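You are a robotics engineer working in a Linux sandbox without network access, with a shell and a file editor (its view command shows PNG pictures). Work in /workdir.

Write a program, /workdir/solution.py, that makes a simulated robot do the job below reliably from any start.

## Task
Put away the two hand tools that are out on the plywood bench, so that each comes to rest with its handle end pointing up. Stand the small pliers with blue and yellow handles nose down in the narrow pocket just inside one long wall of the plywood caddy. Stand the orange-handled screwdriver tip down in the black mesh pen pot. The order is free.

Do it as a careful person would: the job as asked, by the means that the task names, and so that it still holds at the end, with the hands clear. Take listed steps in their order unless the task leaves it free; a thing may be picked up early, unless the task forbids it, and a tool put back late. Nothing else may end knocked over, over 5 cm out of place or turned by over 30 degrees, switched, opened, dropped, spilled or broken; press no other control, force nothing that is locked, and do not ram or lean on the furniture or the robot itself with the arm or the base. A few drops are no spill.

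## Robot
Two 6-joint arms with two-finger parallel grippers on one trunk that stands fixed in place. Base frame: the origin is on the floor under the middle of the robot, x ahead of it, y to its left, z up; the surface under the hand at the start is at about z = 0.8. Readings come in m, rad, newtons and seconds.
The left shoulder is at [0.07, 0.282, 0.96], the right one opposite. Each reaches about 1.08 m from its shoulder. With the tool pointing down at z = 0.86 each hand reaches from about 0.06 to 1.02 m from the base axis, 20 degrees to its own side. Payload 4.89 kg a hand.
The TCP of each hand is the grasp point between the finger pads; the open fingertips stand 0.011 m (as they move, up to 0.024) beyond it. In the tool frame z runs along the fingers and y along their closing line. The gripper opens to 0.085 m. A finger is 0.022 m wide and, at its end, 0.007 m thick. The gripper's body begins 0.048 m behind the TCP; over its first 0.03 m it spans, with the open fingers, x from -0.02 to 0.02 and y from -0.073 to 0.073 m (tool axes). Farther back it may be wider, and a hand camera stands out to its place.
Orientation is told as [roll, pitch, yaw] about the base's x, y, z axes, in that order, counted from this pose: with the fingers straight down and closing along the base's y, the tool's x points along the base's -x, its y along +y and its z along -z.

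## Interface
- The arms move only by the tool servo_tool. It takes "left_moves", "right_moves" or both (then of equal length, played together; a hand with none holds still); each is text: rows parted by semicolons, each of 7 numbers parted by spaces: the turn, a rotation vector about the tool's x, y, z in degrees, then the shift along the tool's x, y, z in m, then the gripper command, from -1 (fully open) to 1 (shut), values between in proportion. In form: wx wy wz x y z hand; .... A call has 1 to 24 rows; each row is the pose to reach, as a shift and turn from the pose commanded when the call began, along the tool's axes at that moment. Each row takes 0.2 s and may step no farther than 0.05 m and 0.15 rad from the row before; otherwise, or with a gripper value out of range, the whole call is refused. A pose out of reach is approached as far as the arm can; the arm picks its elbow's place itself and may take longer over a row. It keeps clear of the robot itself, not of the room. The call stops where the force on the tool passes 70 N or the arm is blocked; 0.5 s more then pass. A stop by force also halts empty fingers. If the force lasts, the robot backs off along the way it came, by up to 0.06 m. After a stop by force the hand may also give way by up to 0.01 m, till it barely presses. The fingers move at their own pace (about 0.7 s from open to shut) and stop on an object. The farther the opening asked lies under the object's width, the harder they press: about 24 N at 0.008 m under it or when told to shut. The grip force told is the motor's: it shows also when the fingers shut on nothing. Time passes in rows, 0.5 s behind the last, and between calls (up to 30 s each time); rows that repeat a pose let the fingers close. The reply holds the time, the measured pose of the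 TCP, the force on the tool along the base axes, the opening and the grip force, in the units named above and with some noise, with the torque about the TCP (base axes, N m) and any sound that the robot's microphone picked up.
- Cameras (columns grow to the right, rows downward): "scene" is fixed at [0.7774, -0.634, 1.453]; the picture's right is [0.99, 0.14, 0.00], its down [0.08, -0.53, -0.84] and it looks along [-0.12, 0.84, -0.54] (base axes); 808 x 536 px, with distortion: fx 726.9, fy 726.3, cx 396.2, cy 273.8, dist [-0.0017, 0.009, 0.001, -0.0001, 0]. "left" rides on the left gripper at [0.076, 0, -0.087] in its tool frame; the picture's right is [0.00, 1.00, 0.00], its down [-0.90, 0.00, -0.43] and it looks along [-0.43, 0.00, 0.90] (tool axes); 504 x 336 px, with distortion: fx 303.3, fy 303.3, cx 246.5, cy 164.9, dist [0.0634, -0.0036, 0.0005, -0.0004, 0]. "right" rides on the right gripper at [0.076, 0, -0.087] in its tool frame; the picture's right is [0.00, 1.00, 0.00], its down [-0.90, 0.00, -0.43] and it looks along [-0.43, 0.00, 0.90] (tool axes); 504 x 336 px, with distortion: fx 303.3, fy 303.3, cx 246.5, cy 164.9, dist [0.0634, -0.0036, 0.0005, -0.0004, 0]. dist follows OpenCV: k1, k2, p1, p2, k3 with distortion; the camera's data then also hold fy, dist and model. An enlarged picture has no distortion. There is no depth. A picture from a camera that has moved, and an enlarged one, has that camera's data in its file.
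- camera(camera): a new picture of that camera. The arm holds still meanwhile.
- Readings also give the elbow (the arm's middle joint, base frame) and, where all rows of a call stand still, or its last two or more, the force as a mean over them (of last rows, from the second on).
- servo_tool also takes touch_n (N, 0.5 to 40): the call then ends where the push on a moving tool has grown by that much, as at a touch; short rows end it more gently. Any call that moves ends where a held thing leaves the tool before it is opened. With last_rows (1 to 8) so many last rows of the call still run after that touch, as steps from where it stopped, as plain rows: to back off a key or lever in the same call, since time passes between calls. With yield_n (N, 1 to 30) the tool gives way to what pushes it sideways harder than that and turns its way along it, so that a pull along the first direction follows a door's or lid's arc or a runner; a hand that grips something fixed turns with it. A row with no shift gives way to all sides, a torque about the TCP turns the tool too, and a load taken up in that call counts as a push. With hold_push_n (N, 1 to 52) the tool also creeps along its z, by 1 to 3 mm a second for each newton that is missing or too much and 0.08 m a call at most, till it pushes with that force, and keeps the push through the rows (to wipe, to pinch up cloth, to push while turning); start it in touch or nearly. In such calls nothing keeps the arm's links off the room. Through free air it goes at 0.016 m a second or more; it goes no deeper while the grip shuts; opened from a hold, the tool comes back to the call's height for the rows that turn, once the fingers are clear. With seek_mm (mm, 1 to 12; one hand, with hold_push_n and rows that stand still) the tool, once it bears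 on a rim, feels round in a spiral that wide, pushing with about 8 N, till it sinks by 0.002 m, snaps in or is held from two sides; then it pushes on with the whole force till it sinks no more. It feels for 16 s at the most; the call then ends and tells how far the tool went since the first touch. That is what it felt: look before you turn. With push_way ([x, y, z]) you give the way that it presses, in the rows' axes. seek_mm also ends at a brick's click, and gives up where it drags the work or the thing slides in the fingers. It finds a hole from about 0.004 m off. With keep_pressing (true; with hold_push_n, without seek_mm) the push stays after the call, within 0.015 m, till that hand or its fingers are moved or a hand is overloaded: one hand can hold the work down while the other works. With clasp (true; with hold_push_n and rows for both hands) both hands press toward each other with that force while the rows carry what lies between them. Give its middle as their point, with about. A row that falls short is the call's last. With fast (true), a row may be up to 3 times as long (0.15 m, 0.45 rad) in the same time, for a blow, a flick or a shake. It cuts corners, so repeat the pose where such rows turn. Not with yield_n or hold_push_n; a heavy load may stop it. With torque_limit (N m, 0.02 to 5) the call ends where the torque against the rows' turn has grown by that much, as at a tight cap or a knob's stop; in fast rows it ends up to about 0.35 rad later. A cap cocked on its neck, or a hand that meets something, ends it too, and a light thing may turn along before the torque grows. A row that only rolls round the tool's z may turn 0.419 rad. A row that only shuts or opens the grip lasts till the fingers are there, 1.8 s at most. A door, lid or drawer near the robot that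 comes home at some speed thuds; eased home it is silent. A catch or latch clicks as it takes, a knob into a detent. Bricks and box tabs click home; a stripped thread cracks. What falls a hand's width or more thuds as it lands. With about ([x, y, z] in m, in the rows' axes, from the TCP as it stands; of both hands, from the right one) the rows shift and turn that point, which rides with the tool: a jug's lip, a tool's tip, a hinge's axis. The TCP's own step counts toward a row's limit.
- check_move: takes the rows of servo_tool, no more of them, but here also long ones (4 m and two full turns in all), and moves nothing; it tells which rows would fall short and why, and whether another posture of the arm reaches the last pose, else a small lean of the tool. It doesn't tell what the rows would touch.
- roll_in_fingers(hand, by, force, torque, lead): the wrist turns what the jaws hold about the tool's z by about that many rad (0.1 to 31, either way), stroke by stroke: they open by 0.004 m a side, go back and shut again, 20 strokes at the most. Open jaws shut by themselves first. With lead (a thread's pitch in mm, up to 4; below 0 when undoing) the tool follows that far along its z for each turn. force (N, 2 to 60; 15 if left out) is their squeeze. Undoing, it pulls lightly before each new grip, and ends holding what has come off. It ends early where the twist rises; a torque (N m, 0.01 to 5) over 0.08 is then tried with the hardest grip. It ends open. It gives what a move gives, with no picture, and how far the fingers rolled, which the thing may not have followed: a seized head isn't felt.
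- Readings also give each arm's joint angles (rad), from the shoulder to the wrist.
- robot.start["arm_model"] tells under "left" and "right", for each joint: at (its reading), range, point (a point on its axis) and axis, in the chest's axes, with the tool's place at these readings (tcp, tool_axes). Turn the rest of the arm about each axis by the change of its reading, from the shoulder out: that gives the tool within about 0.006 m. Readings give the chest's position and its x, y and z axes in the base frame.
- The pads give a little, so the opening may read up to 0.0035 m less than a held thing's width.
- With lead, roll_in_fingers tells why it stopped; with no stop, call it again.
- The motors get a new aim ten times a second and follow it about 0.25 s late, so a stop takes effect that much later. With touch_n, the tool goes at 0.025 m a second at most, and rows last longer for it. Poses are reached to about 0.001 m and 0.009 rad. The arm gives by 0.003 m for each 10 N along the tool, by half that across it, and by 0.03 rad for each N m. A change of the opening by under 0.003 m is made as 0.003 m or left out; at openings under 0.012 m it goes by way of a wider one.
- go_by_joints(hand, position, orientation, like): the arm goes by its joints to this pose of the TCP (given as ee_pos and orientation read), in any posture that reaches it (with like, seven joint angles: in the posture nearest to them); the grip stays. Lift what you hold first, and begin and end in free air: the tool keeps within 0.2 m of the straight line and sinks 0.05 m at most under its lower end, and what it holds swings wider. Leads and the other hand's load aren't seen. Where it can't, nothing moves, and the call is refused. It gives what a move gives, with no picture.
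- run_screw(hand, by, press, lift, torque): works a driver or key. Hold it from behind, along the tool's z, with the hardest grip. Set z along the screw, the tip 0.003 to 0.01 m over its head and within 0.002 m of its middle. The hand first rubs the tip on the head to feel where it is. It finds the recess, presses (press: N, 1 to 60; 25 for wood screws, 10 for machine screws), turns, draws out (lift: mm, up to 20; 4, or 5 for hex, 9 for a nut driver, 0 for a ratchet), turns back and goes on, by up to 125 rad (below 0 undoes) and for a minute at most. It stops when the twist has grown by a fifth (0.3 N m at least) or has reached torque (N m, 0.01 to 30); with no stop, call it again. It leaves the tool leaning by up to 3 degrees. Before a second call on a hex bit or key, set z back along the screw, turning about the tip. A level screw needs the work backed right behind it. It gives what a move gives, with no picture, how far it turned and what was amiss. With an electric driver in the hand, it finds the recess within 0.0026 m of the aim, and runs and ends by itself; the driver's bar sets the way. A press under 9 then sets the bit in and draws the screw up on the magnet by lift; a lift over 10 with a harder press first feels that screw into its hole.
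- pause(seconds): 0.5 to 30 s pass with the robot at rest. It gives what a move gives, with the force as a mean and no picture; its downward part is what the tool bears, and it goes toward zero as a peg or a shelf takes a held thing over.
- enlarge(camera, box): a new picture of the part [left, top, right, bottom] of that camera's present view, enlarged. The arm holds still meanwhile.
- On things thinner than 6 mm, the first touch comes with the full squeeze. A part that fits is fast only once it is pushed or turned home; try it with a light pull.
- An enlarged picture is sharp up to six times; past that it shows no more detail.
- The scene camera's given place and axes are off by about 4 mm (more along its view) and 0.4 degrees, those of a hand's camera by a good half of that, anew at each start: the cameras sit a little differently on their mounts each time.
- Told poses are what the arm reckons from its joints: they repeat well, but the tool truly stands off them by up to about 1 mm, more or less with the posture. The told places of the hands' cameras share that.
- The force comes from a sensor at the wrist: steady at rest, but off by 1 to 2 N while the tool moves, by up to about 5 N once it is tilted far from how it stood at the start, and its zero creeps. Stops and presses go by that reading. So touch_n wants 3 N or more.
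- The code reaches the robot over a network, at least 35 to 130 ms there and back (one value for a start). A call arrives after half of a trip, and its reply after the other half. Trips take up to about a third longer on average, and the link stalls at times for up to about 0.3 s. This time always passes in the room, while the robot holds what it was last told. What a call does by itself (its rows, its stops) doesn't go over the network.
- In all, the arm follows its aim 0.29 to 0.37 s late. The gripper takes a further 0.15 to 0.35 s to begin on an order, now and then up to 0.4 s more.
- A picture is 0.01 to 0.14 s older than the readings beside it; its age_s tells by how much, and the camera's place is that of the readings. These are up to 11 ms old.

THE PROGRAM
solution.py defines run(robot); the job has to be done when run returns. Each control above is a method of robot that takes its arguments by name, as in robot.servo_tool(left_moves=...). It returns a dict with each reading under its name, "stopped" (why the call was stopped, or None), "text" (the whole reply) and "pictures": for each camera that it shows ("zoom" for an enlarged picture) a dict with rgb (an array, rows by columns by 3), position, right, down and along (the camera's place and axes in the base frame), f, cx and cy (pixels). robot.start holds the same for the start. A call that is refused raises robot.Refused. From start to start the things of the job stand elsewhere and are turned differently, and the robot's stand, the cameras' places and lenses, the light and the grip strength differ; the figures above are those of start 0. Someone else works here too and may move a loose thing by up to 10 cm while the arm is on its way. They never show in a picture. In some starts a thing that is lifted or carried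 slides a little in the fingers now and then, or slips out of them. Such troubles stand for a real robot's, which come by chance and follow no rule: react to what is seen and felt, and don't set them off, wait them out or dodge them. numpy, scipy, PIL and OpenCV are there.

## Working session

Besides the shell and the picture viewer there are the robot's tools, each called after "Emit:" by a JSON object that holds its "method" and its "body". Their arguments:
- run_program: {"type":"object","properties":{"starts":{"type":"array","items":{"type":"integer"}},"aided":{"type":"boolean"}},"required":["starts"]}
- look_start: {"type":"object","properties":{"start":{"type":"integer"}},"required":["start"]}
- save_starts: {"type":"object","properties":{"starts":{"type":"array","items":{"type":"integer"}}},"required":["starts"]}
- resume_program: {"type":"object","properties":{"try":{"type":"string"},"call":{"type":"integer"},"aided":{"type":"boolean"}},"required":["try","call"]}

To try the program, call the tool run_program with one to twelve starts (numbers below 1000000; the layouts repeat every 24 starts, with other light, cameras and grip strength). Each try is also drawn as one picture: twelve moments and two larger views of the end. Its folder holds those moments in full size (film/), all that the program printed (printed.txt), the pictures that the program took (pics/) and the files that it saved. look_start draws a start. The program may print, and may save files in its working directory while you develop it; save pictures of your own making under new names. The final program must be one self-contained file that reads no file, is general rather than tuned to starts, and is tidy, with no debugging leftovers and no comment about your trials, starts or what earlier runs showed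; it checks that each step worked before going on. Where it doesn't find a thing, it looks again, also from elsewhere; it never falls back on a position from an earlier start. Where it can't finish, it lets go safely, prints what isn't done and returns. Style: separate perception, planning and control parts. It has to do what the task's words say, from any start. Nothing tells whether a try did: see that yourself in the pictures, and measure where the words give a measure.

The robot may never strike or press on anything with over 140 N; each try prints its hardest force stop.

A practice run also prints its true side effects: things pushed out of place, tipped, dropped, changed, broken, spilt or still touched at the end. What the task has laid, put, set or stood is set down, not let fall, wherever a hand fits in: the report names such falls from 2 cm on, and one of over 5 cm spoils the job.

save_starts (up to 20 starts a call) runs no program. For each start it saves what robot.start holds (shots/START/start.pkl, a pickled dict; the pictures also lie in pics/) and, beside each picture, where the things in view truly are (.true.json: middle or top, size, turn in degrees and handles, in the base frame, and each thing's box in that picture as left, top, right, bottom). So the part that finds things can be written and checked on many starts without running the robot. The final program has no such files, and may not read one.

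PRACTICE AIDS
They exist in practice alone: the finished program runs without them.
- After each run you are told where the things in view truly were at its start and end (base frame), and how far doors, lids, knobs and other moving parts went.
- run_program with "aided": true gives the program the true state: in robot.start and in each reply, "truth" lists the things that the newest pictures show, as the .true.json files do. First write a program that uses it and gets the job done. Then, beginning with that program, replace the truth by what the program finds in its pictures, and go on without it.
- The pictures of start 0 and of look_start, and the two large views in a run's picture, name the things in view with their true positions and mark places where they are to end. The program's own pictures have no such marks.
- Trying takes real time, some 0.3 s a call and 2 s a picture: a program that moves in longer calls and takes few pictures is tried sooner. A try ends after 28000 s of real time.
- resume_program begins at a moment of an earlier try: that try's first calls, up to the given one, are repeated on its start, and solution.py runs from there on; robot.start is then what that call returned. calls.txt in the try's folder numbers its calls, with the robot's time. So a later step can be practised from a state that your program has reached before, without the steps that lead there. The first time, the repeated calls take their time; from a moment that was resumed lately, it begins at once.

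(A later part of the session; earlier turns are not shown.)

```bash
cd /workdir && cat src/c_planning.py
```

```text
# ======================================================================================
# Planning
# ======================================================================================

def fingertip_reach(opening):
    """How far the fingertips stand beyond the TCP."""
    return float(np.interp(opening, [0, 0.03, 0.05, 0.07, 0.085], [0.024, 0.0235, 0.0213, 0.0168, 0.011]))


def hand_spheres(opening):
    """Spheres in the tool frame that cover the fingers, the gripper's body and the camera."""
    half, tip = opening / 2, fingertip_reach(opening)
    rows = [along([(0, 0, -0.092, 0.041), (0, 0, -0.15, 0.041)], 0.02),
            along([(0.035, 0, -0.125, 0.012), (0.075, 0, -0.107, 0.012)], 0.02),
            [(0.083, 0, -0.102, 0.026), (-0.038, 0, -0.095, 0.022), (-0.038, 0, -0.118, 0.022)]]
    for s in (-1, 1):
        pad = lattice([-0.007, 0, 0.007], [s * (half + 0.0035)], [tip - 0.004])
        back = lattice([-0.005, 0.005], [s * (half + 0.0065)], tip - np.array([0.013, 0.022, 0.031]))
        rows += [with_radius(pad, 0.0042), with_radius(back, 0.007)]
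        for x in (-0.007, 0.007):
            rows += [along([(x, s * (half + 0.018), tip - 0.047, 0.014), (x, s * 0.056, tip - 0.1, 0.014)], 0.018),
                     along([(x, s * (half + 0.012), tip - 0.05, 0.013), (x, s * 0.015, -0.066, 0.014)], 0.02)[1:]]
    return np.vstack(rows)


class Arm:
    """Kinematics of one arm, in the posture family that it starts in."""

    def __init__(self, start, hand):
        model = start["arm_model"][hand]
        self.joints = [i for i, (low, high) in enumerate(model["range"]) if low < high]
        chest = make_pose(np.transpose(start["chest axes"]), start["chest position"])
        self.at = np.array(model["at"])[self.joints]
        self.limits = np.array(model["range"])[self.joints]
        self.points = transform(chest, np.array(model["point"])[self.joints])
        self.axes = unit(np.array(model["axis"])[self.joints] @ chest[:3, :3].T)
        self.home = read_pose(start, hand)
        _, shoulder, elbow, wrist1, wrist2, flange = self.points
        self.wrist = wrist2 + self.axes[4] * dot(flange - wrist2, self.axes[4])
        inward = self.axes[1] * dot(shoulder - elbow, self.axes[1])
        links = [(1, shoulder, elbow + inward, 0.062), (2, elbow, wrist1, 0.05),
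                 (3, wrist1 - 0.015 * unit(wrist2 - wrist1), wrist2, 0.046),
                 (4, wrist2 - 0.015 * unit(self.wrist - wrist2), self.wrist, 0.046),
                 (4, self.wrist + 0.015 * unit(self.wrist - flange), flange, 0.044)]
        self.links = [(joint, with_radius(along([a, b], 0.04), radius)) for joint, a, b, radius in links]

    def link_poses(self, q):
        """For postures (N, 6), each link's displacement from the start posture."""
        poses, total = [], np.eye(4)
        for axis, point, angle in zip(self.axes, self.points, (q - self.at).T):
            total = total @ shift(point) @ turn(axis, angle) @ shift(-point)
            poses.append(total)
        return poses

    def tool_poses(self, q):
        return self.link_poses(q)[-1] @ self.home

    def spheres(self, q):
        """Centres (N, M, 3) and radii of the spheres that cover the arm, and the joint that carries each."""
        poses = self.link_poses(q)
        centres = np.concatenate([transform(poses[joint], rows[:, :3]) for joint, rows in self.links], axis=1)
        radii = np.concatenate([rows[:, 3] for _, rows in self.links])
        return centres, radii, np.concatenate([np.full(len(rows), joint) for joint, rows in self.links])

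    def postures(self, poses):
        """Joint angles (N, 6) for tool poses (N, 4, 4), and which of them are usable."""
        base, shoulder, elbow, wrist1 = self.points[:4]
        lift, bend, roll = self.axes[1], self.axes[4], self.axes[5]
        moved = poses @ inverse(self.home)
        wrist = transform(moved, self.wrist[None])[:, 0]

        def plane_angle(point):
            reach = point - base
            offset = dot(self.wrist - base, lift) / np.hypot(reach[..., 0], reach[..., 1])
            return np.arctan2(reach[..., 1], reach[..., 0]) + np.arccos(np.clip(offset, -1, 1))

        def in_plane(v):
            return v - lift * dot(v, lift)[..., None]

        pan = plane_angle(wrist) - plane_angle(self.wrist)
        unpanned = shift(base) @ turn(Z, -pan) @ shift(-base) @ moved
        wrist, new_roll = transform(unpanned, self.wrist[None])[:, 0], unpanned[:, :3, :3] @ roll
        new_bend = unit(np.cross(lift, new_roll)) * np.sign(dot(bend, np.cross(lift, roll)))
        pitch = signed_angle(bend, new_bend, lift)
        pitched = rotation_of(pitch[:, None] * lift)
        upper, fore = in_plane(elbow - shoulder), in_plane(wrist1 - elbow)
        goal = in_plane(wrist - pitched @ (self.wrist - wrist1) - shoulder)
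        cosine = (dot(goal, goal) - upper @ upper - fore @ fore) / (2 * np.linalg.norm(upper) * np.linalg.norm(fore))
        start_fold = signed_angle(upper, fore, lift)
        fold = np.sign(start_fold) * np.arccos(np.clip(cosine, -1, 1)) - start_fold
        rise = signed_angle(upper + rotation_of(fold[:, None] * lift) @ fore, goal, lift)
        q = self.at + np.c_[pan * self.axes[0, 2], rise, fold, (pitch - rise - fold) * dot(self.axes[3], lift),
                            signed_angle(pitched @ roll, new_roll, new_bend),
                            -signed_angle(bend, np.einsum("nij,ni->nj", unpanned[:, :3, :3], new_bend), roll)]
        middle = self.limits.mean(axis=1)
        q = (q - middle + np.pi) % (2 * np.pi) - np.pi + middle
        inside = np.all((q > self.limits[:, 0] + 0.04) & (q < self.limits[:, 1] - 0.04), axis=1)
        regular = (cosine < np.cos(0.2)) & (np.abs(dot(new_roll, lift)) < np.cos(0.3))
        return q, inside & regular


class Space:
    """What one arm has to keep clear of: the bench, the wall side, things, and the rest of the robot."""

    FAR = 0.03
    WALL_FITTINGS, SHELF_DEPTH, SHELF_Z = 0.03, 0.26, 1.2
    STAND_FRONT = 0.2

    def __init__(self, arm, obstacles, wall):
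        """obstacles: arrays of spheres. wall: a pose on the wall's face with x into the wall."""
        self.arm, self.wall = arm, wall
        self.obstacles = [(cKDTree(s[:, :3]), s[:, 3]) for s in obstacles if len(s)]

    def distance(self, centres, radii):
        """Free distance, FAR at the most, round each of the spheres (N, M, 3), apart from the bench."""
        radii = np.broadcast_to(radii, centres.shape[:2])
        before_wall = dot(self.wall[:3, 3] - centres, self.wall[:3, 0])
        shelf = np.maximum(before_wall - self.SHELF_DEPTH, self.SHELF_Z - centres[..., 2])
        stand = np.maximum(centres[..., 0] - self.STAND_FRONT, centres[..., 2] - BENCH_Z)
        free = np.minimum(np.minimum.reduce([before_wall - self.WALL_FITTINGS, shelf, stand]) - radii, self.FAR)
        for tree, sizes in self.obstacles:
            reach = radii + sizes.max() + self.FAR
            near = np.all((centres > tree.mins - reach[..., None]) & (centres < tree.maxes + reach[..., None]), axis=-1)
            if near.any():
                apart, nearest = tree.query(centres[near], distance_upper_bound=reach[near].max())
                free[near] = np.minimum(free[near], apart - radii[near] - np.r_[sizes, 0][nearest])
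        return free

    def clearance(self, poses, opening, load=None):
        """Least free distance at each tool pose, -inf where out of reach. load: spheres in the tool frame."""
        q, usable = self.arm.postures(poses)
        result = np.full(len(poses), -np.inf)
        if not usable.any():
            return result
        hand = hand_spheres(opening)
        links, link_radii, joint = self.arm.spheres(q[usable])
        carried = hand if load is None else np.vstack([hand, load])
        centres = np.concatenate([links, transform(poses[usable], carried[:, :3])], axis=1)
        radii = np.r_[link_radii, carried[:, 3]]
        free = self.distance(centres, radii).min(axis=1)
        # Fingertips and tools are meant to come down to the bench; everything else stays above it.
        bench = (centres[..., 2] - BENCH_Z - radii + np.where(radii < 0.02, 0.003, -0.005))
        bench[:, len(link_radii) + len(hand):] += 0.004
        bulky = len(link_radii) + np.flatnonzero(carried[:, 3] > 0.015)
        inner = np.flatnonzero(joint <= 2)
        own = np.linalg.norm(centres[:, bulky, None] - centres[:, None, inner], axis=-1) - radii[bulky, None] - radii[inner]
        result[usable] = np.minimum.reduce([free, 3 * bench.min(axis=1), own.min(axis=(1, 2)) - 0.015])
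        return result

    def path_clearance(self, path, opening, load=None):
        """Clearance along a path; -inf throughout if the joints would have to jump."""
        q, usable = self.arm.postures(path)
        if not usable[1:].all() or np.abs(np.diff(q, axis=0)).max() > 0.5:
            return np.full(len(path) - 1, -np.inf)
        return self.clearance(path[1:], opening, load)


def straight(a, b, count=12):
    t = np.linspace(0, 1, count)[:, None]
    turned = a[:3, :3] @ rotation_of(t * rotation_vector(inverse(a) @ b))
    return make_pose(turned, (1 - t) * a[:3, 3] + t * b[:3, 3])


def crossings(arm, a, b, count=50):
    """Ways from one tool pose to another as (penalty, path): turning about the vertical in either sense,
    which keeps a hanging load upright, and joint by joint."""
    t = np.linspace(0, 1, count)[:, None]
    _, _, z, w = Rotation.from_matrix(b[:3, :3] @ a[:3, :3].T).as_quat()
    twist = (2 * np.arctan2(z, w) + np.pi) % (2 * np.pi) - np.pi
    for yaw in (twist, twist - np.copysign(2 * np.pi, twist)):
        swing = straight(a, make_pose(rotation_of(-yaw * Z) @ b[:3, :3], b[:3, 3]), count)
        yield 0.2 * abs(yaw), make_pose(rotation_of(t * yaw * Z) @ swing[:, :3, :3], swing[:, :3, 3])
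    (qa, qb), _ = arm.postures(np.array([a, b]))
    path = arm.tool_poses((1 - t) * qa + t * qb)
    yield 2.5, path @ straight(inverse(path[0]) @ a, inverse(path[-1]) @ b, count)


def departures(arm, pose):
    """Ways from a pose up and toward the arm's base, where there is more room to turn, as (penalty, path)."""
    t = np.linspace(0, np.pi / 2, 14)[:, None]
    back = unit((arm.points[0] - pose[:3, 3]) * (X + Y))
    for up, inward in ((0, 0), (0.04, 0), (0.03, 0.06), (0.09, 0), (0.09, 0.07), (0.09, 0.17), (0.16, 0.1),
                       (0.14, 0.3), (0.14, -0.1)):
        yield 2 * (up + abs(inward)), shift(up * np.sin(t) * Z + inward * (1 - np.cos(t)) * back) @ pose


def plan_route(space, a, b, opening, load=None):
    """The cheapest clear path from a to b and its cost, or (None, inf)."""
    first, last = space.clearance(np.array([a, b]), opening, load)
    if last < 0:
        return None, np.inf
    needed = max(min(first - 0.001, last - 0.002, 0.008), -0.05)

    def cost_of(path):
        free = space.path_clearance(path, opening, load)
        length = np.sum(gap_between(path[:-1], path[1:]) * np.array([[1], [0.15]]), axis=0)
        return np.inf if free.min() < needed else 1500 * np.sum(np.maximum(0.022 - free, 0) * length)

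    ends = [[(penalty + (cost_of(path) if penalty else 0), path) for penalty, path in departures(space.arm, pose)]
            for pose in (a, b)]
    best, least = None, np.inf
    for (cost_a, leave), (cost_b, arrive) in sorted(itertools.product(*ends), key=lambda pair: pair[0][0] + pair[1][0]):
        if cost_a + cost_b >= least:
            break
        for penalty, path in crossings(space.arm, leave[-1], arrive[-1]):
            cost = cost_a + cost_b + penalty
            cost += cost_of(path) if cost < least else 0
            if cost < least:
                best, least = np.concatenate([leave, path, arrive[::-1]]), cost
    return best, least


def is_upright(pose):
    return pose[2, 2] > 0.7


@dataclass
class Grip:
    """A way to hold a tool: the fingers close across it, at a slant to its length."""
    in_tool: np.ndarray     # the hand's pose in the tool's frame
    opening: float          # on the way in
    penalty: float


def make_grip(tool, pose, slant, height, camera_on_top, play, penalty):
    """slant is the angle between the fingers and the tool's length, height the grip's distance from its working end."""
    finger = np.array([np.sin(slant), 0, -np.cos(slant)])
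    side = np.array([np.cos(slant), 0, np.sin(slant)]) * (1 if camera_on_top else -1)
    bite = 0.009
    if not is_upright(pose):
        room = transform(pose, height * Z[None])[0, 2] - BENCH_Z - (0.0015 if tool is PLIERS else 0.003)
        bite = min(0.012, (room - 0.011 * abs(np.cos(slant))) / np.sin(slant))
    place = height * Z + (bite - fingertip_reach(tool.width)) * finger
    return Grip(make_pose(np.c_[side, np.cross(finger, side), finger], place), tool.width + play, penalty)


def grips(tool, pose):
    if tool is PLIERS:
        height = 0.094 if is_upright(pose) else 0.092
        options = [(slant, height, True, abs(slant - 42) / 25) for slant in range(30, 65, 4)]
        plays = (0.024, 0.014)
    else:
        options = [(slant, height, on_top, abs(slant - 65) / 30 + abs(height - 0.155) * 40 + (0 if on_top else 1.5))
                   for slant in range(45, 110, 10) for height in (0.14, 0.155, 0.17) for on_top in (True, False)]
        plays = (0.026, 0.012)
    return [make_grip(tool, pose, slant * DEG, height, on_top, play, penalty + 60 * (plays[0] - play))
            for slant, height, on_top, penalty in options for play in plays]


def pick_poses(pose, grip):
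    """The hand before the tool, on it, and having lifted it."""
    on = pose @ grip.in_tool
    away = unit(-on[:3, 2] + (0 if is_upright(pose) else 1) * Z)
    return np.array([shift(0.055 * away) @ on, on, shift(0.03 * Z) @ on])


def seats(tool, home):
    """Poses of the tool as it stands in its home, with a penalty for each."""
    if tool is PLIERS:
        # They lean a little along the pocket, away from the coiled lead.
        return (home @ shift([0, -0.003, CADDY_FLOOR]) @ turn(X, -5 * DEG))[None], np.zeros(1)
    lean = 17 * DEG
    foot = POT_INNER_RADIUS - 0.009 - (POT_HEIGHT - POT_FLOOR) * np.tan(lean)
    around = np.arange(-180, 180, 12) * DEG
    return shift(home[:3, 3]) @ turn(Z, around) @ shift([foot, 0, POT_FLOOR]) @ turn(Y, lean), np.zeros(len(around))


def entry_height(tool):
    """How far above its seat the tool hangs just clear of its home."""
    return CADDY_HEIGHT - CADDY_FLOOR + 0.014 if tool is PLIERS else POT_HEIGHT - POT_FLOOR + 0.02


def place_poses(on, height):
    """For hand poses at the seat: the hand above it, half way down, there, and drawn back."""
    back = shift(-0.05 * unit(on[..., :3, 2] - 0.3 * Z))
    return np.stack([shift(height * Z) @ on, shift(height / 2 * Z) @ on, on, back @ on], axis=-3)


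def crowding(free):
    return np.where(free < 0, np.inf, 150 * np.maximum(0.015 - free, 0))


def strain(arm, poses):
    """A penalty for postures near the end of the arm's reach or of its joints' ranges."""
    q, _ = arm.postures(poses)
    room = np.minimum(q - arm.limits[:, 0], arm.limits[:, 1] - q)
    return 3 * np.maximum(0.45 - room[:, 2], 0) + 2 * np.maximum(0.2 - room.min(axis=1), 0) + np.cos(q[:, 4]) ** 2


def place_costs(space, tool, seat_poses, in_tool, height):
    """For each pose of the tool, the cost of bringing it there from above and of letting go."""
    poses = place_poses(seat_poses @ in_tool, height)
    free = space.clearance(poses.reshape(-1, 4, 4), tool.width + RELEASE_PLAY).reshape(len(poses), -1)
    load = moved_spheres(inverse(in_tool), tool.spheres[::3])
    hanging = space.clearance(poses[:, 0], tool.width, load)
    roll = space.arm.postures(poses.reshape(-1, 4, 4))[0][:, 5].reshape(len(poses), -1)
    cost = crowding(np.minimum(free.min(axis=1) + 0.001, hanging)) + strain(space.arm, poses[:, 0])
    return np.where(np.ptp(roll, axis=1) < 1, cost, np.inf)


RELEASE_PLAY = 0.008


@dataclass
class Pick:
    hand: str
    pose: np.ndarray    # of the tool, in the one of its like-looking poses that the grip refers to
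    grip: Grip
    cost: float


def like_poses(tool, pose):
    return [pose, pose @ turn(Z, np.pi)] if is_upright(pose) else [pose]


def plan_pick(spaces, tool, pose, targets, height):
    """The best hand and grip to take the tool with and bring it to one of the target poses, or None."""
    picks = []
    for hand, space in spaces.items():
        onward = {}
        for variant, grip in itertools.product(like_poses(tool, pose), grips(tool, pose)):
            poses = pick_poses(variant, grip)
            path = np.concatenate([straight(poses[0], poses[1], 5), poses[2:]])
            free = min(space.path_clearance(np.concatenate([path[:1], path]), grip.opening).min(),
                       space.clearance(poses[1:2], tool.width)[0] + 0.002)
            if free < 0.001:
                continue
            key = grip.in_tool.tobytes()
            if key not in onward:
                onward[key] = targets[1] + place_costs(space, tool, targets[0], grip.in_tool, height)
            entries = shift(height * Z) @ targets[0] @ grip.in_tool
            travel = np.abs(space.arm.postures(entries)[0] - space.arm.postures(poses[2:])[0]).max(axis=1)
            costs = onward[key] + 0.3 * travel
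            cost = costs.min() + grip.penalty + crowding(free) + strain(space.arm, poses).max()
            if np.isfinite(cost):
                picks.append((cost, Pick(hand, variant, grip, cost), poses[2], entries[costs.argmin()]))
    best = None
    for cost, pick, lifted, entry in sorted(picks, key=lambda item: item[0])[:8]:
        load = moved_spheres(inverse(pick.grip.in_tool), tool.spheres[::3])
        pick.cost += 0.3 * plan_route(spaces[pick.hand], lifted, entry, tool.width, load)[1]
        if np.isfinite(pick.cost) and (best is None or pick.cost < best.cost):
            best = pick
    return best


def aimed_pose(camera_place, point, up):
    """The hand pose that puts its camera at a place, looking at a point, with the fingers toward up."""
    along_ = unit(point - camera_place)
    down = unit(up - along_ * dot(up, along_))
    return make_pose(np.c_[np.cross(down, along_), down, along_], camera_place) @ inverse(HAND_CAMERA)


def parking_pose(arm, point=np.array([0.75, 0.0, 0.85])):
    """High up at the arm's own side, with the camera on the given point."""
    place = np.array([0.36, np.copysign(0.42, arm.points[0, 1]), 1.25])
    return aimed_pose(place, point, Z)
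```

```bash
cd /workdir && cat dev/aided1.py dev/truth.py dev/load.py dev/snaps.py dev/base.py dev/mont.py
```

```text
import pickle
np.set_printoptions(precision=4,suppress=True,linewidth=160)
def proj(c,P):
    P=np.atleast_2d(P)-c['position'];z=P@c['along']
    return np.c_[c['f']*(P@c['right'])/z+c['cx'],c['f']*(P@c['down'])/z+c['cy']]
class Bot:
    def __init__(s,robot):
        s.robot=robot;s.r=robot.start;s.g={h:0.085 for h in HANDS};s.T=true_things(robot.start['truth']);s.n=0
        s.arms={h:Arm(robot.start,h) for h in HANDS}
    def pose(s,h): return read_pose(s.r,h)
    def rows(s,h,P,**kw):
        D=inverse(s.pose(h))@P;g=1-2*s.g[h]/0.085
        txt=';'.join(' '.join('%.5f'%v for v in [*np.degrees(rotation_vector(d)),*d[:3,3],g]) for d in D)
        s.r=s.robot.servo_tool(**{h+'_moves':txt},**kw);s.T.update(true_things(s.r['truth']))
        if s.r['stopped']: print('STOPPED',s.r['stopped'],s.r['t'])
        return s.r['stopped']
    def follow(s,h,path,step=0.035,tn=0.12,**kw):
        d,a=gap_between(path[:-1],path[1:]);L=np.r_[0,np.cumsum(np.maximum(d/step,a/tn)+1e-6)]
        n=int(np.ceil(L[-1]));P=[]
        for x in np.linspace(0,L[-1],n+1)[1:]:
            i=min(np.searchsorted(L,x,'right')-1,len(path)-2);f=(x-L[i])/(L[i+1]-L[i]);D=inverse(path[i])@path[i+1]
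            P.append(path[i]@make_pose(rotation_of(f*rotation_vector(D)),f*D[:3,3]))
        for i in range(0,n,24):
            if s.rows(h,np.array(P[i:i+24]),**kw): return False
        e=gap_between(s.pose(h),path[-1])
        if e[0]>0.002 or e[1]>0.015: print('SHORT',e)
        return True
    def line(s,h,T,**kw): return s.follow(h,straight(s.pose(h),T,2),**kw)
    def grip(s,h,w):
        s.g[h]=w;s.rows(h,s.pose(h)[None]);print(' grip',w,s.r[h+'_opening'],s.r[h+'_grip_force'],s.r[h+'_contact_force'],s.r[h+'_torque'])
    def snap(s,name,cam,pts=None,info=None):
        r=s.robot.camera(camera=cam);pic=r['pictures'][cam];s.T.update(true_things(r['truth']))
        out=dict(name=name,cam=cam,wide=pic,truth=r['truth'],readings={k:v for k,v in s.r.items() if k not in('pictures','truth','text')},info=info)
        if pts is not None:
            uv=proj(pic,pts);H,W=pic['rgb'].shape[:2];c=(uv.min(0)+uv.max(0))/2;hh=max(np.ptp(uv[:,0])/3,np.ptp(uv[:,1])/2)*1.15+14;hh=min(max(hh,H/12),H/2-1)
            c=np.clip(c,[hh*1.5,hh],[W-hh*1.5,H-hh])
            out['zoom']=s.robot.enlarge(camera=cam,box=[int(c[0]-1.5*hh),int(c[1]-hh),int(c[0]+1.5*hh),int(c[1]+hh)])['pictures']['zoom']
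        s.n+=1;pickle.dump(out,open(f'{s.n:02d}_{name}.pkl','wb'))
    def show(s,*names):
        for n in names: print('   truth',{k:v for k,v in s.T[n].items() if k in('name','centre','yaw','tilt','foot_top_z','now','pivot','axis','handles')})
def run(robot):
    b=Bot(robot);P={t:true_pose(t,b.T) for t in (PLIERS,SCREWDRIVER,POT,CADDY)}
    wall=P[CADDY]@shift([CADDY_X[1],0,0]);cl=true_clutter(P[CADDY])
    other=lambda h:'left' if h=='right' else 'right'
    def space(h,skip=None):
        oa=b.arms[other(h)];c,r,_=oa.spheres(oa.postures(b.pose(other(h))[None])[0])
        return Space(b.arms[h],[cl,np.c_[c[0],r+0.02],moved_spheres(b.pose(other(h)),hand_spheres(0.085))]+[moved_spheres(P[t],t.spheres) for t in P if t is not skip],wall)
    def goto(h,T,skip=None,w=None,load=None):
        path,c=plan_route(space(h,skip),b.pose(h),T,w or b.g[h],load);print(' route',h,round(c,2))
        return b.follow(h,path)
    pts=lambda t,T:transform(T,t.spheres[:,:3])
    for h in HANDS: goto(h,parking_pose(b.arms[h]))
    for h in HANDS: b.snap('park',h)
    for tool in TOOLS:
        names=['small pliers','pliers handle','coiled usb lead','plywood caddy'] if tool is PLIERS else ['cross screwdriver','pen pot']
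        for attempt in range(3):
            P[tool]=true_pose(tool,b.T);P[POT]=true_pose(POT,b.T)
            if P[tool] is None: print('fallen');break
            tg=seats(tool,P[tool.home]);H=entry_height(tool)
            p=plan_pick({h:space(h,tool) for h in HANDS},tool,P[tool],tg,H);h=p.hand;G=p.grip.in_tool
            print(tool.name,h,'slant',np.arccos(-G[2,2])/DEG,'top',G[2,0]>0,G[:3,3])
            pre,on,lift=pick_poses(p.pose,p.grip);b.g[h]=p.grip.opening
            goto(h,shift(0.07*Z)@pre if space(h).clearance((shift(0.07*Z)@pre)[None],0.07)[0]>0 else pre);b.snap('hover',h,pts(tool,P[tool]),P[tool])
            if gap_between(true_pose(tool,b.T),P[tool])[0]>0.003: print('MOVED at hover',b.r['t']);b.show(*names[:2]);continue
            b.line(h,pre);b.snap('pre',h,pts(tool,P[tool]),P[tool])
            if gap_between(true_pose(tool,b.T),P[tool])[0]>0.003: print('MOVED at pre',b.r['t']);b.show(*names[:2]);b.line(h,shift(0.07*Z)@pre);continue
            b.line(h,on,step=0.012);b.snap('on',h,None,P[tool])
            if gap_between(true_pose(tool,b.T),P[tool])[0]>0.003: print('MOVED at on',b.r['t']);b.show(*names[:2]);b.line(h,shift(0.07*Z)@pre);continue
            break
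        if P[tool] is None: continue
        b.grip(h,0);b.line(h,lift,step=0.01);held=inverse(G)
        b.snap('lift',h,pts(tool,b.pose(h)@held),held);b.show(*names[:2]);print('   nominal',(b.pose(h)@held)[:3].T,b.r[h+'_contact_force'],b.r[h+'_opening'])
        load=moved_spheres(held,tool.spheres[::3])
        for attempt in range(2):
            P[POT]=true_pose(POT,b.T);tg=seats(tool,P[tool.home])
            c=place_costs(space(h,tool),tool,tg[0],G,H);E=shift(H*Z)@tg[0]@G
            c=c+0.3*np.abs(b.arms[h].postures(E)[0]-b.arms[h].postures(b.pose(h)[None])[0]).max(1);seat=tg[0][c.argmin()]
            ent,_,on,back=place_poses(seat@G,H)
            ok=goto(h,ent,tool,tool.width,load)
            b.snap('entry',h,pts(tool,b.pose(h)@held),held)
            if gap_between(true_pose(POT,b.T),P[POT])[0]<0.003: break
            print('POT MOVED')
        both=np.vstack([pts(tool,b.pose(h)@held),pts(tool,seat)])
        b.snap('entry',other(h),both,held);b.snap('entry','scene',both,held)
        b.show(*names[:2]);print('   nominal',(b.pose(h)@held)[:3].T,b.r[h+'_contact_force'],b.r[h+'_opening'])
        if ok:
            b.line(h,shift(0.018*Z)@on,step=0.005,touch_n=4);print(' down',(b.pose(h)[:3,3]-on[:3,3]),b.r[h+'_contact_force'])
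            b.snap('half',h,pts(tool,b.pose(h)@held),held)
            b.line(h,shift(-0.006*Z)@on,step=0.001,touch_n=3.5);print(' touch',(b.pose(h)[:3,3]-on[:3,3]),b.r[h+'_contact_force'])
            b.snap('seat','scene',pts(tool,seat),held);b.show(*names)
            b.grip(h,tool.width+RELEASE_PLAY);b.snap('open','scene',pts(tool,seat),held);b.show(*names)
            b.line(h,back,step=0.01);b.snap('back',h,pts(tool,seat),seat);b.show(*names)
            P[tool]=seat
        b.g[h]=0.085;goto(h,parking_pose(b.arms[h]))
        for cam in (*HANDS,'scene'): b.snap('done',cam,pts(tool,seat),seat)
        b.show(*names)
    robot.pause(seconds=10);b.snap('end','scene');b.show('small pliers','cross screwdriver','pen pot')
_run=run
def run(robot):
    import sys,traceback
    so=sys.stdout;sys.stdout=open('log.txt','w')
    try: _run(robot)
    except Exception: traceback.print_exc(file=sys.stdout);traceback.print_exc(file=so)
    finally: sys.stdout.close();sys.stdout=so
def true_things(things):
    return {t['name']:t for t in things}
def true_pose(thing,T):
    if thing is PLIERS:
        t=T['small pliers'];h=T['pliers handle'];yaw=np.radians(t['yaw'])
        if abs(t['tilt'])<20:
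            p=np.array(h['pivot']);return shift([p[0],p[1],p[2]-0.036])@turn(Z,yaw-np.pi/2)
        return None
    if thing is SCREWDRIVER:
        t=T['cross screwdriver'];c=np.array(t['centre']);yaw=np.radians(t['yaw']);a=np.array([np.cos(yaw),np.sin(yaw),0])
        p=c+0.102*a
        return shift([p[0],p[1],BENCH_Z])@turn(Z,yaw+np.pi)@SCREWDRIVER.lying
    if thing is POT:
        c=T['pen pot']['centre'];return shift([c[0],c[1],BENCH_Z])
    if thing is CADDY:
        if 'front pocket of the caddy' in T:
            c=T['front pocket of the caddy']['top'];return shift([c[0],c[1],BENCH_Z])
        c=T['laptop']['centre'];return shift([c[0]+0.363,c[1]+0.3545,BENCH_Z])
def box_pts(c,h,top):
    g=lattice(np.arange(c[0]-h[0],c[0]+h[0]+1e-4,0.005),np.arange(c[1]-h[1],c[1]+h[1]+1e-4,0.005),np.arange(top,0.8,-0.01))
    return g
def true_clutter(caddy):
    o=caddy[:3,3]-[0.917,0.018,0]
    P=np.vstack([box_pts(o+[0.66,0.28,0],[0.045,0.03],0.832),box_pts(o+[0.86,0.3,0],[0.0125,0.0125],0.897),box_pts(o+[0.9,0.385,0],[0.035,0.035],0.895),box_pts(o+[0.99,0.38,0],[0.035,0.035],0.895),box_pts(o+[0.554,-0.337,0],[0.109,0.155],0.817)])
    return with_radius(P,0.003)
import pickle,json,time,sys,os
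sys.path.insert(0,'/workdir/dev')
from mont import montage
for f in ['src/a_geometry.py','src/b_perception.py','src/c_planning.py','src/d_control.py','dev/truth.py']:
    if os.path.exists('/workdir/'+f): exec(compile(open('/workdir/'+f).read(),f,'exec'))
np.set_printoptions(precision=4,suppress=True,linewidth=160)
def shot(s):
    st=pickle.load(open(f'/workdir/shots/{s}/start.pkl','rb'));T={}
    for c in ['scene','left','right']: T.update(true_things(json.load(open(f'/workdir/shots/{s}/pics/000_{c}.true.json'))['things']))
    return st,T
import sys,pickle,glob,cv2,numpy as np
sys.path.insert(0,'dev')
from mont import montage
ims=[]
for f in sorted(glob.glob(sys.argv[1]+'/*.pkl')):
    if len(sys.argv)>2 and not any(k in f.split('/')[-1] for k in sys.argv[2:]): continue
    d=pickle.load(open(f,'rb'))
    for k in ('wide','zoom'):
        if k in d and not (k=='wide' and d['cam']=='scene' and 'zoom' in d):
            i=cv2.resize(np.ascontiguousarray(d[k]['rgb'][...,::-1]),(378,252),interpolation=cv2.INTER_AREA);cv2.putText(i,f.split('/')[-1][:-4]+' '+d['cam'],(4,14),0,0.45,(0,0,255),1);ims.append(i)
cv2.imwrite('dev/m1.png',montage(ims,5))
import numpy as np, cv2, pickle
from scipy.spatial.transform import Rotation as Rot, Slerp
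R0=np.diag([-1.,1.,-1.])
def unit(v): v=np.asarray(v,float); return v/np.linalg.norm(v)
def pose(R,p):
    T=np.eye(4);T[:3,:3]=R;T[:3,3]=p;return T
def rpy2R(o): return Rot.from_euler('xyz',o).as_matrix()@R0
def R2rpy(R): return Rot.from_matrix(R@R0).as_euler('xyz')
def tcp(r,h): return pose(rpy2R(r[h+'_orientation']),r[h+'_ee_pos'])
def frame(z,y):
    z=unit(z);y=unit(np.asarray(y,float)-z*(z@np.asarray(y,float)));return np.c_[np.cross(y,z),y,z]
def interp(A,B,n):
    rv=Rot.from_matrix(A[:3,:3].T@B[:3,:3]).as_rotvec()
    return [pose(A[:3,:3]@Rot.from_rotvec(rv*k/n).as_matrix(),A[:3,3]+(B[:3,3]-A[:3,3])*k/n) for k in range(1,n+1)]
class Hand:
    def __init__(s,robot,h):
        s.robot=robot;s.h=h;s.r=robot.start;s.g=-1
    @property
    def T(s): return tcp(s.r,s.h)
    def rows(s,Ts,**kw):
        A=np.linalg.inv(s.T);out=[]
        for T in Ts:
            D=A@T
            out.append(' '.join('%.5f'%v for v in [*np.degrees(Rot.from_matrix(D[:3,:3]).as_rotvec()),*D[:3,3],s.g]))
        s.r=s.robot.servo_tool(**{s.h+'_moves':';'.join(out)},**kw)
        return s.r
    def go(s,B,step=0.04,turn=0.13,**kw):
        while True:
            A=s.T
            n=int(np.ceil(max(np.linalg.norm(A[:3,3]-B[:3,3])/step,Rot.from_matrix(A[:3,:3].T@B[:3,:3]).magnitude()/turn,1)))
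            P=interp(A,B,n)
            r=s.rows(P[:24],**kw)
            if n<=24 or r['stopped']: break
        e=np.linalg.inv(s.T)@B
        print('go',s.h,np.round(B[:3,3],3),'err',np.round(e[:3,3],4),round(Rot.from_matrix(e[:3,:3]).magnitude(),4),r['stopped'],r[s.h+'_joint angles'],r[s.h+'_contact_force'],'t',r['t'])
        return r
    def grip(s,g,n=1):
        s.g=g;r=s.rows([s.T]*n)
        print('grip',g,r[s.h+'_opening'],r[s.h+'_grip_force'],r[s.h+'_contact_force'],r[s.h+'_torque'])
        return r
def project(c,P):
    P=np.atleast_2d(P)-c['position']
    x=P@c['right'];y=P@c['down'];z=P@c['along']
    x=x/z;y=y/z
    if 'dist' in c:
        k1,k2,p1,p2,k3=c['dist'];r2=x*x+y*y;g=1+k1*r2+k2*r2*r2+k3*r2**3
        x,y=x*g+2*p1*x*y+p2*(r2+2*x*x),y*g+p1*(r2+2*y*y)+2*p2*x*y
    return np.c_[c['f']*x+c['cx'],c.get('fy',c['f'])*y+c['cy']]
def thing(r,n):
    t=r['truth']
    if isinstance(t,dict): t=t['things']
    for a in t:
        if a['name']==n: return a
KEEP={}
def keep(name,r):
    KEEP[name]={k:v for k,v in r.items()}
    pickle.dump(KEEP[name],open(name+'.pkl','wb'))
def tilt_frame(az,tilt,flip=False):
    d=np.array([np.cos(az),np.sin(az),0]);y=np.array([-d[1],d[0],0])
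    return frame(d*np.sin(tilt)+np.array([0,0,-np.cos(tilt)]),-y if flip else y)
import sys,cv2,numpy as np
def montage(ims,cols,w=None):
    if w: ims=[cv2.resize(i,(w,int(i.shape[0]*w/i.shape[1])),interpolation=cv2.INTER_AREA if w<i.shape[1] else cv2.INTER_CUBIC) for i in ims]
    H=max(i.shape[0] for i in ims);W=max(i.shape[1] for i in ims)
    rows=(len(ims)+cols-1)//cols
    o=np.zeros((rows*H,cols*W,3),np.uint8)
    for k,i in enumerate(ims):
        o[(k//cols)*H:(k//cols)*H+i.shape[0],(k%cols)*W:(k%cols)*W+i.shape[1]]=i
    return o
if __name__=='__main__':
    out=sys.argv[1];cols=int(sys.argv[2]);w=int(sys.argv[3])
    ims=[]
    for f in sys.argv[4:]:
        i=cv2.imread(f); cv2.putText(i,f[-28:],(4,14),0,0.45,(0,0,255),1); ims.append(i)
    cv2.imwrite(out,montage(ims,cols,w or None))
```

```bash
cd /workdir && for s in 39 45; do echo "=== $s"; cut -c1-230 runs/007_start$s/log.txt; done
```

```text
=== 39
 route left 0.16
 route right 0.16
pliers left slant 46.0 top True [-0.009   0.      0.1027]
 route left 0.03
 grip 0 0.0476 40.9 [0.2, 1.3, 0.2] [-0.13, -0.02, 0.1]
   truth {'name': 'small pliers', 'centre': [0.365, 0.04, 0.84], 'yaw': 44.0, 'tilt': 47, 'foot_top_z': [0.789, 0.89]}
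   truth {'name': 'pliers handle', 'centre': [0.362, 0.036, 0.868], 'axis': [0.69, -0.72, -0.01], 'pivot': [0.35, 0.026, 0.832], 'now': 2.8}
   nominal [[-0.575   0.8181 -0.0018]
 [-0.8181 -0.575  -0.0021]
 [-0.0028  0.0003  1.    ]
 [ 0.3675  0.0365  0.8299]] [0.2, 1.3, 0.0] 0.0432
 route left 5.76
STOPPED stopped in row 1 (left hand): the held thing left the tool; the commanded pose is now the measured one 20.1
   truth {'name': 'small pliers', 'centre': [0.37, 0.07, 0.806], 'yaw': -64.0, 'tilt': 90, 'foot_top_z': [0.8, 0.812]}
   truth {'name': 'pliers handle', 'centre': [0.375, 0.097, 0.806], 'axis': [0.0, 0.0, 1.0], 'pivot': [0.348, 0.069, 0.806], 'now': 0.0}
   nominal [[-0.5659  0.8245 -0.0018]
 [-0.8245 -0.5659 -0.0042]
 [-0.0045 -0.0008  1.    ]
 [ 0.3675  0.0374  0.8337]] [0.6, 1.5, -0.1] 0.0
 route left 0.03
   truth {'name': 'small pliers', 'centre': [0.37, 0.07, 0.806], 'yaw': -64.0, 'tilt': 90, 'foot_top_z': [0.8, 0.812]}
   truth {'name': 'pliers handle', 'centre': [0.375, 0.097, 0.806], 'axis': [0.0, 0.0, 1.0], 'pivot': [0.348, 0.069, 0.806], 'now': 0.0}
Traceback (most recent call last):
  File "solution.py", line 667, in run
    try: _run(robot)
         ~~~~^^^^^^^
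  File "solution.py", line 661, in run
    b.show(*names)
    ~~~~~~^^^^^^^^
  File "solution.py", line 605, in show
    for n in names: print('   truth',{k:v for k,v in s.T[n].items() if k in('name','centre','yaw','tilt','foot_top_z','now','pivot','axis','handles')})
                                                     ~~~^^^
KeyError: 'coiled usb lead'
=== 45
 route left 0.16
 route right 0.16
pliers left slant 50.0 top True [-0.0096  0.      0.1021]
 route left 0.66
 grip 0 0.0477 36.9 [0.2, -0.5, -0.6] [0.04, -0.01, -0.05]
   truth {'name': 'small pliers', 'centre': [0.618, 0.074, 0.886], 'yaw': -127.0, 'tilt': 0, 'foot_top_z': [0.83, 0.943]}
   truth {'name': 'pliers handle', 'centre': [0.631, 0.092, 0.902], 'axis': [-0.79, 0.61, 0.0], 'pivot': [0.623, 0.081, 0.866], 'now': -0.0}
   nominal [[ 0.7899 -0.6132  0.0013]
 [ 0.6132  0.7899 -0.0013]
 [-0.0003  0.0018  1.    ]
 [ 0.6232  0.0815  0.8298]] [0.9, -0.3, -1.3] 0.0477
 route left 2.92
   truth {'name': 'small pliers', 'centre': [1.018, 0.06, 0.937], 'yaw': -87.0, 'tilt': 6, 'foot_top_z': [0.879, 0.995]}
   truth {'name': 'pliers handle', 'centre': [1.016, 0.083, 0.951], 'axis': [-1.0, -0.05, -0.04], 'pivot': [1.018, 0.067, 0.916], 'now': -0.0}
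   nominal [[ 1.     -0.0033  0.0012]
 [ 0.0034  0.9959 -0.0907]
 [-0.0009  0.0907  0.9959]
 [ 1.0169  0.0638  0.8814]] [-0.3, 0.1, -0.5] 0.0477
 down [-0.0002  0.0005  0.0171] [0.6, -1.3, -0.6]
STOPPED stopped in row 21 (left hand): the force on the tool changed by as much as was asked; the commanded pose now lies on the row's line, as far along as the tool got 44.5
 touch [-0.0002 -0.0005  0.0007] [0.5, -1.0, 1.4]
   truth {'name': 'small pliers', 'centre': [1.018, 0.06, 0.861], 'yaw': -87.0, 'tilt': 5, 'foot_top_z': [0.804, 0.919]}
   truth {'name': 'pliers handle', 'centre': [1.016, 0.084, 0.875], 'axis': [-1.0, -0.05, -0.04], 'pivot': [1.018, 0.067, 0.84], 'now': -0.0}
   truth {'name': 'coiled usb lead', 'centre': [1.074, 0.03, 0.866], 'yaw': 6.0, 'tilt': 90, 'foot_top_z': [0.804, 0.927]}
   truth {'name': 'plywood caddy', 'centre': [1.074, 0.1, 0.833], 'yaw': -90.0, 'tilt': 0, 'foot_top_z': [0.8, 0.866]}
 grip 0.0558 0.0564 0.0 [0.1, -1.1, 0.4] [0.18, 0.05, 0.06]
   truth {'name': 'small pliers', 'centre': [1.017, 0.062, 0.861], 'yaw': -87.0, 'tilt': 6, 'foot_top_z': [0.803, 0.919]}
   truth {'name': 'pliers handle', 'centre': [1.015, 0.085, 0.875], 'axis': [-1.0, -0.05, -0.04], 'pivot': [1.018, 0.068, 0.84], 'now': 0.0}
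   truth {'name': 'coiled usb lead', 'centre': [1.074, 0.03, 0.866], 'yaw': 89.0, 'tilt': 90, 'foot_top_z': [0.804, 0.927]}
   truth {'name': 'plywood caddy', 'centre': [1.074, 0.1, 0.833], 'yaw': -90.0, 'tilt': 0, 'foot_top_z': [0.8, 0.866]}
   truth {'name': 'small pliers', 'centre': [1.017, 0.062, 0.861], 'yaw': -87.0, 'tilt': 6, 'foot_top_z': [0.803, 0.919]}
   truth {'name': 'pliers handle', 'centre': [1.015, 0.085, 0.875], 'axis': [-1.0, -0.05, -0.04], 'pivot': [1.018, 0.068, 0.84], 'now': 0.0}
   truth {'name': 'coiled usb lead', 'centre': [1.074, 0.03, 0.866], 'yaw': 5.0, 'tilt': 90, 'foot_top_z': [0.804, 0.927]}
   truth {'name': 'plywood caddy', 'centre': [1.074, 0.1, 0.833], 'yaw': -90.0, 'tilt': 0, 'foot_top_z': [0.8, 0.866]}
 route left 0.45
   truth {'name': 'small pliers', 'centre': [1.017, 0.062, 0.861], 'yaw': -87.0, 'tilt': 6, 'foot_top_z': [0.803, 0.919]}
   truth {'name': 'pliers handle', 'centre': [1.015, 0.085, 0.875], 'axis': [-1.0, -0.05, -0.04], 'pivot': [1.018, 0.068, 0.84], 'now': 0.0}
   truth {'name': 'coiled usb lead', 'centre': [1.074, 0.03, 0.866], 'yaw': 5.0, 'tilt': 90, 'foot_top_z': [0.804, 0.927]}
   truth {'name': 'plywood caddy', 'centre': [1.074, 0.1, 0.833], 'yaw': -90.0, 'tilt': 0, 'foot_top_z': [0.8, 0.866]}
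screwdriver left slant 65.0 top True [-0.0132  0.      0.1612]
 route left 0.01
 grip 0 0.0332 36.9 [-0.2, -0.6, 0.5] [0.15, 0.02, 0.02]
   truth {'name': 'cross screwdriver', 'centre': [0.897, 0.191, 0.846], 'yaw': -45.0, 'tilt': 0, 'foot_top_z': [0.831, 0.862], 'handles': [[0.857, 0.231, 0.846]]}
   truth {'name': 'pen pot', 'centre': [0.819, -0.052, 0.849], 'yaw': -15.0, 'tilt': 0, 'foot_top_z': [0.8, 0.898]}
   nominal [[ 0.0018 -0.0005 -1.    ]
 [-0.7058 -0.7084 -0.0009]
 [-0.7084  0.7058 -0.0017]
 [ 0.9689  0.1193  0.8462]] [1.3, -0.1, -1.1] 0.0332
 route left 0.83
STOPPED stopped in row 7 (left hand): the held thing left the tool; the commanded pose is now the measured one 70.5
   truth {'name': 'cross screwdriver', 'centre': [0.82, 0.168, 0.815], 'yaw': -54.0, 'tilt': 65, 'foot_top_z': [0.789, 0.841], 'handles': [[0.787, 0.214, 0.817]]}
   truth {'name': 'pen pot', 'centre': [0.819, -0.052, 0.849], 'yaw': -15.0, 'tilt': 0, 'foot_top_z': [0.8, 0.898]}
   nominal [[-0.0787  0.2481 -0.9655]
 [-0.9543 -0.299   0.001 ]
 [-0.2884  0.9214  0.2603]
 [ 0.8423  0.0466  0.8791]] [0.6, 0.3, -0.9] 0.0
 route left 0.09
   truth {'name': 'cross screwdriver', 'centre': [0.82, 0.168, 0.815], 'yaw': -54.0, 'tilt': 65, 'foot_top_z': [0.789, 0.841], 'handles': [[0.787, 0.214, 0.817]]}
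   truth {'name': 'pen pot', 'centre': [0.819, -0.052, 0.849], 'yaw': -15.0, 'tilt': 0, 'foot_top_z': [0.8, 0.898]}
   truth {'name': 'small pliers', 'centre': [1.017, 0.062, 0.861], 'yaw': -87.0, 'tilt': 6, 'foot_top_z': [0.803, 0.919]}
   truth {'name': 'cross screwdriver', 'centre': [0.82, 0.168, 0.815], 'yaw': -54.0, 'tilt': 65, 'foot_top_z': [0.789, 0.841], 'handles': [[0.787, 0.214, 0.817]]}
   truth {'name': 'pen pot', 'centre': [0.819, -0.052, 0.849], 'yaw': -15.0, 'tilt': 0, 'foot_top_z': [0.8, 0.898]}
```

```bash
cd /workdir && grep -n -E "MOVED|STOPPED|SHORT|fallen|Error" runs/007_start*/log.txt | cut -c1-200
```

```text
runs/007_start24/log.txt:20:STOPPED stopped in row 23 (left hand): the force on the tool changed by as much as was asked; the commanded pose now lies on the row's line, as far along as the tool got 31
runs/007_start24/log.txt:36:SHORT (np.float64(0.002341712750744882), np.float64(0.0033410329828861348))
runs/007_start24/log.txt:58:STOPPED stopped in row 21 (left hand): the force on the tool changed by as much as was asked; the commanded pose now lies on the row's line, as far along as the tool got 66
runs/007_start25/log.txt:18:TypeError: 'NoneType' object is not subscriptable
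runs/007_start27/log.txt:13:SHORT (np.float64(0.0033294431737466356), np.float64(0.00949984832218339))
runs/007_start27/log.txt:21:STOPPED stopped in row 22 (right hand): the force on the tool changed by as much as was asked; the commanded pose now lies on the row's line, as far along as the tool got 3
runs/007_start27/log.txt:43:SHORT (np.float64(0.002076313959065956), np.float64(0.004693817195179494))
runs/007_start27/log.txt:59:STOPPED stopped in row 20 (right hand): the force on the tool changed by as much as was asked; the commanded pose now lies on the row's line, as far along as the tool got 7
runs/007_start28/log.txt:5:SHORT (np.float64(0.002072190207292279), np.float64(0.003079682020028381))
runs/007_start28/log.txt:21:STOPPED stopped in row 22 (right hand): the force on the tool changed by as much as was asked; the commanded pose now lies on the row's line, as far along as the tool got 3
runs/007_start28/log.txt:56:TypeError: 'NoneType' object is not subscriptable
runs/007_start29/log.txt:20:STOPPED stopped in row 22 (left hand): the force on the tool changed by as much as was asked; the commanded pose now lies on the row's line, as far along as the tool got 29
runs/007_start29/log.txt:57:STOPPED stopped in row 20 (right hand): the force on the tool changed by as much as was asked; the commanded pose now lies on the row's line, as far along as the tool got 6
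runs/007_start29/log.txt:67:SHORT (np.float64(0.002768916745446695), np.float64(0.0065731875343526215))
runs/007_start31/log.txt:20:STOPPED stopped in row 21 (right hand): the force on the tool changed by as much as was asked; the commanded pose now lies on the row's line, as far along as the tool got 2
runs/007_start31/log.txt:36:SHORT (np.float64(0.0029784719942213007), np.float64(0.004051153016184472))
runs/007_start31/log.txt:43:MOVED at pre 46.5
runs/007_start31/log.txt:63:STOPPED stopped in row 20 (left hand): the force on the tool changed by as much as was asked; the commanded pose now lies on the row's line, as far along as the tool got 74
runs/007_start33/log.txt:5:SHORT (np.float64(0.0038689901141018817), np.float64(0.010187221755368183))
runs/007_start33/log.txt:21:STOPPED stopped in row 22 (left hand): the force on the tool changed by as much as was asked; the commanded pose now lies on the row's line, as far along as the tool got 31
runs/007_start33/log.txt:43:SHORT (np.float64(0.0022219075705213103), np.float64(0.005768248308180336))
runs/007_start33/log.txt:59:STOPPED stopped in row 21 (left hand): the force on the tool changed by as much as was asked; the commanded pose now lies on the row's line, as far along as the tool got 73
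runs/007_start35/log.txt:13:SHORT (np.float64(0.002169439880179769), np.float64(0.009382813555883227))
runs/007_start35/log.txt:21:STOPPED stopped in row 11 (right hand): the force on the tool changed by as much as was asked; the commanded pose now lies on the row's line, as far along as the tool got 2
runs/007_start35/log.txt:37:SHORT (np.float64(0.002633008490457903), np.float64(0.006268132022767475))
runs/007_start35/log.txt:57:TypeError: 'NoneType' object is not subscriptable
runs/007_start39/log.txt:13:STOPPED stopped in row 1 (left hand): the held thing left the tool; the commanded pose is now the measured one 20.1
runs/007_start39/log.txt:33:KeyError: 'coiled usb lead'
runs/007_start43/log.txt:20:STOPPED stopped in row 22 (right hand): the force on the tool changed by as much as was asked; the commanded pose now lies on the row's line, as far along as the tool got 3
runs/007_start43/log.txt:42:MOVED at pre 51.1
runs/007_start43/log.txt:62:STOPPED stopped in row 19 (left hand): the force on the tool changed by as much as was asked; the commanded pose now lies on the row's line, as far along as the tool got 78
runs/007_start43/log.txt:72:SHORT (np.float64(0.002400030187379923), np.float64(0.005980926642458571))
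runs/007_start45/log.txt:20:STOPPED stopped in row 21 (left hand): the force on the tool changed by as much as was asked; the commanded pose now lies on the row's line, as far along as the tool got 44
runs/007_start45/log.txt:50:STOPPED stopped in row 7 (left hand): the held thing left the tool; the commanded pose is now the measured one 70.5
runs/007_start46/log.txt:20:STOPPED stopped in row 21 (left hand): the force on the tool changed by as much as was asked; the commanded pose now lies on the row's line, as far along as the tool got 38
runs/007_start46/log.txt:57:STOPPED stopped in row 20 (left hand): the force on the tool changed by as much as was asked; the commanded pose now lies on the row's line, as far along as the tool got 74
runs/007_start46/log.txt:67:SHORT (np.float64(0.0020964689077729143), np.float64(0.00723831463680982))
```

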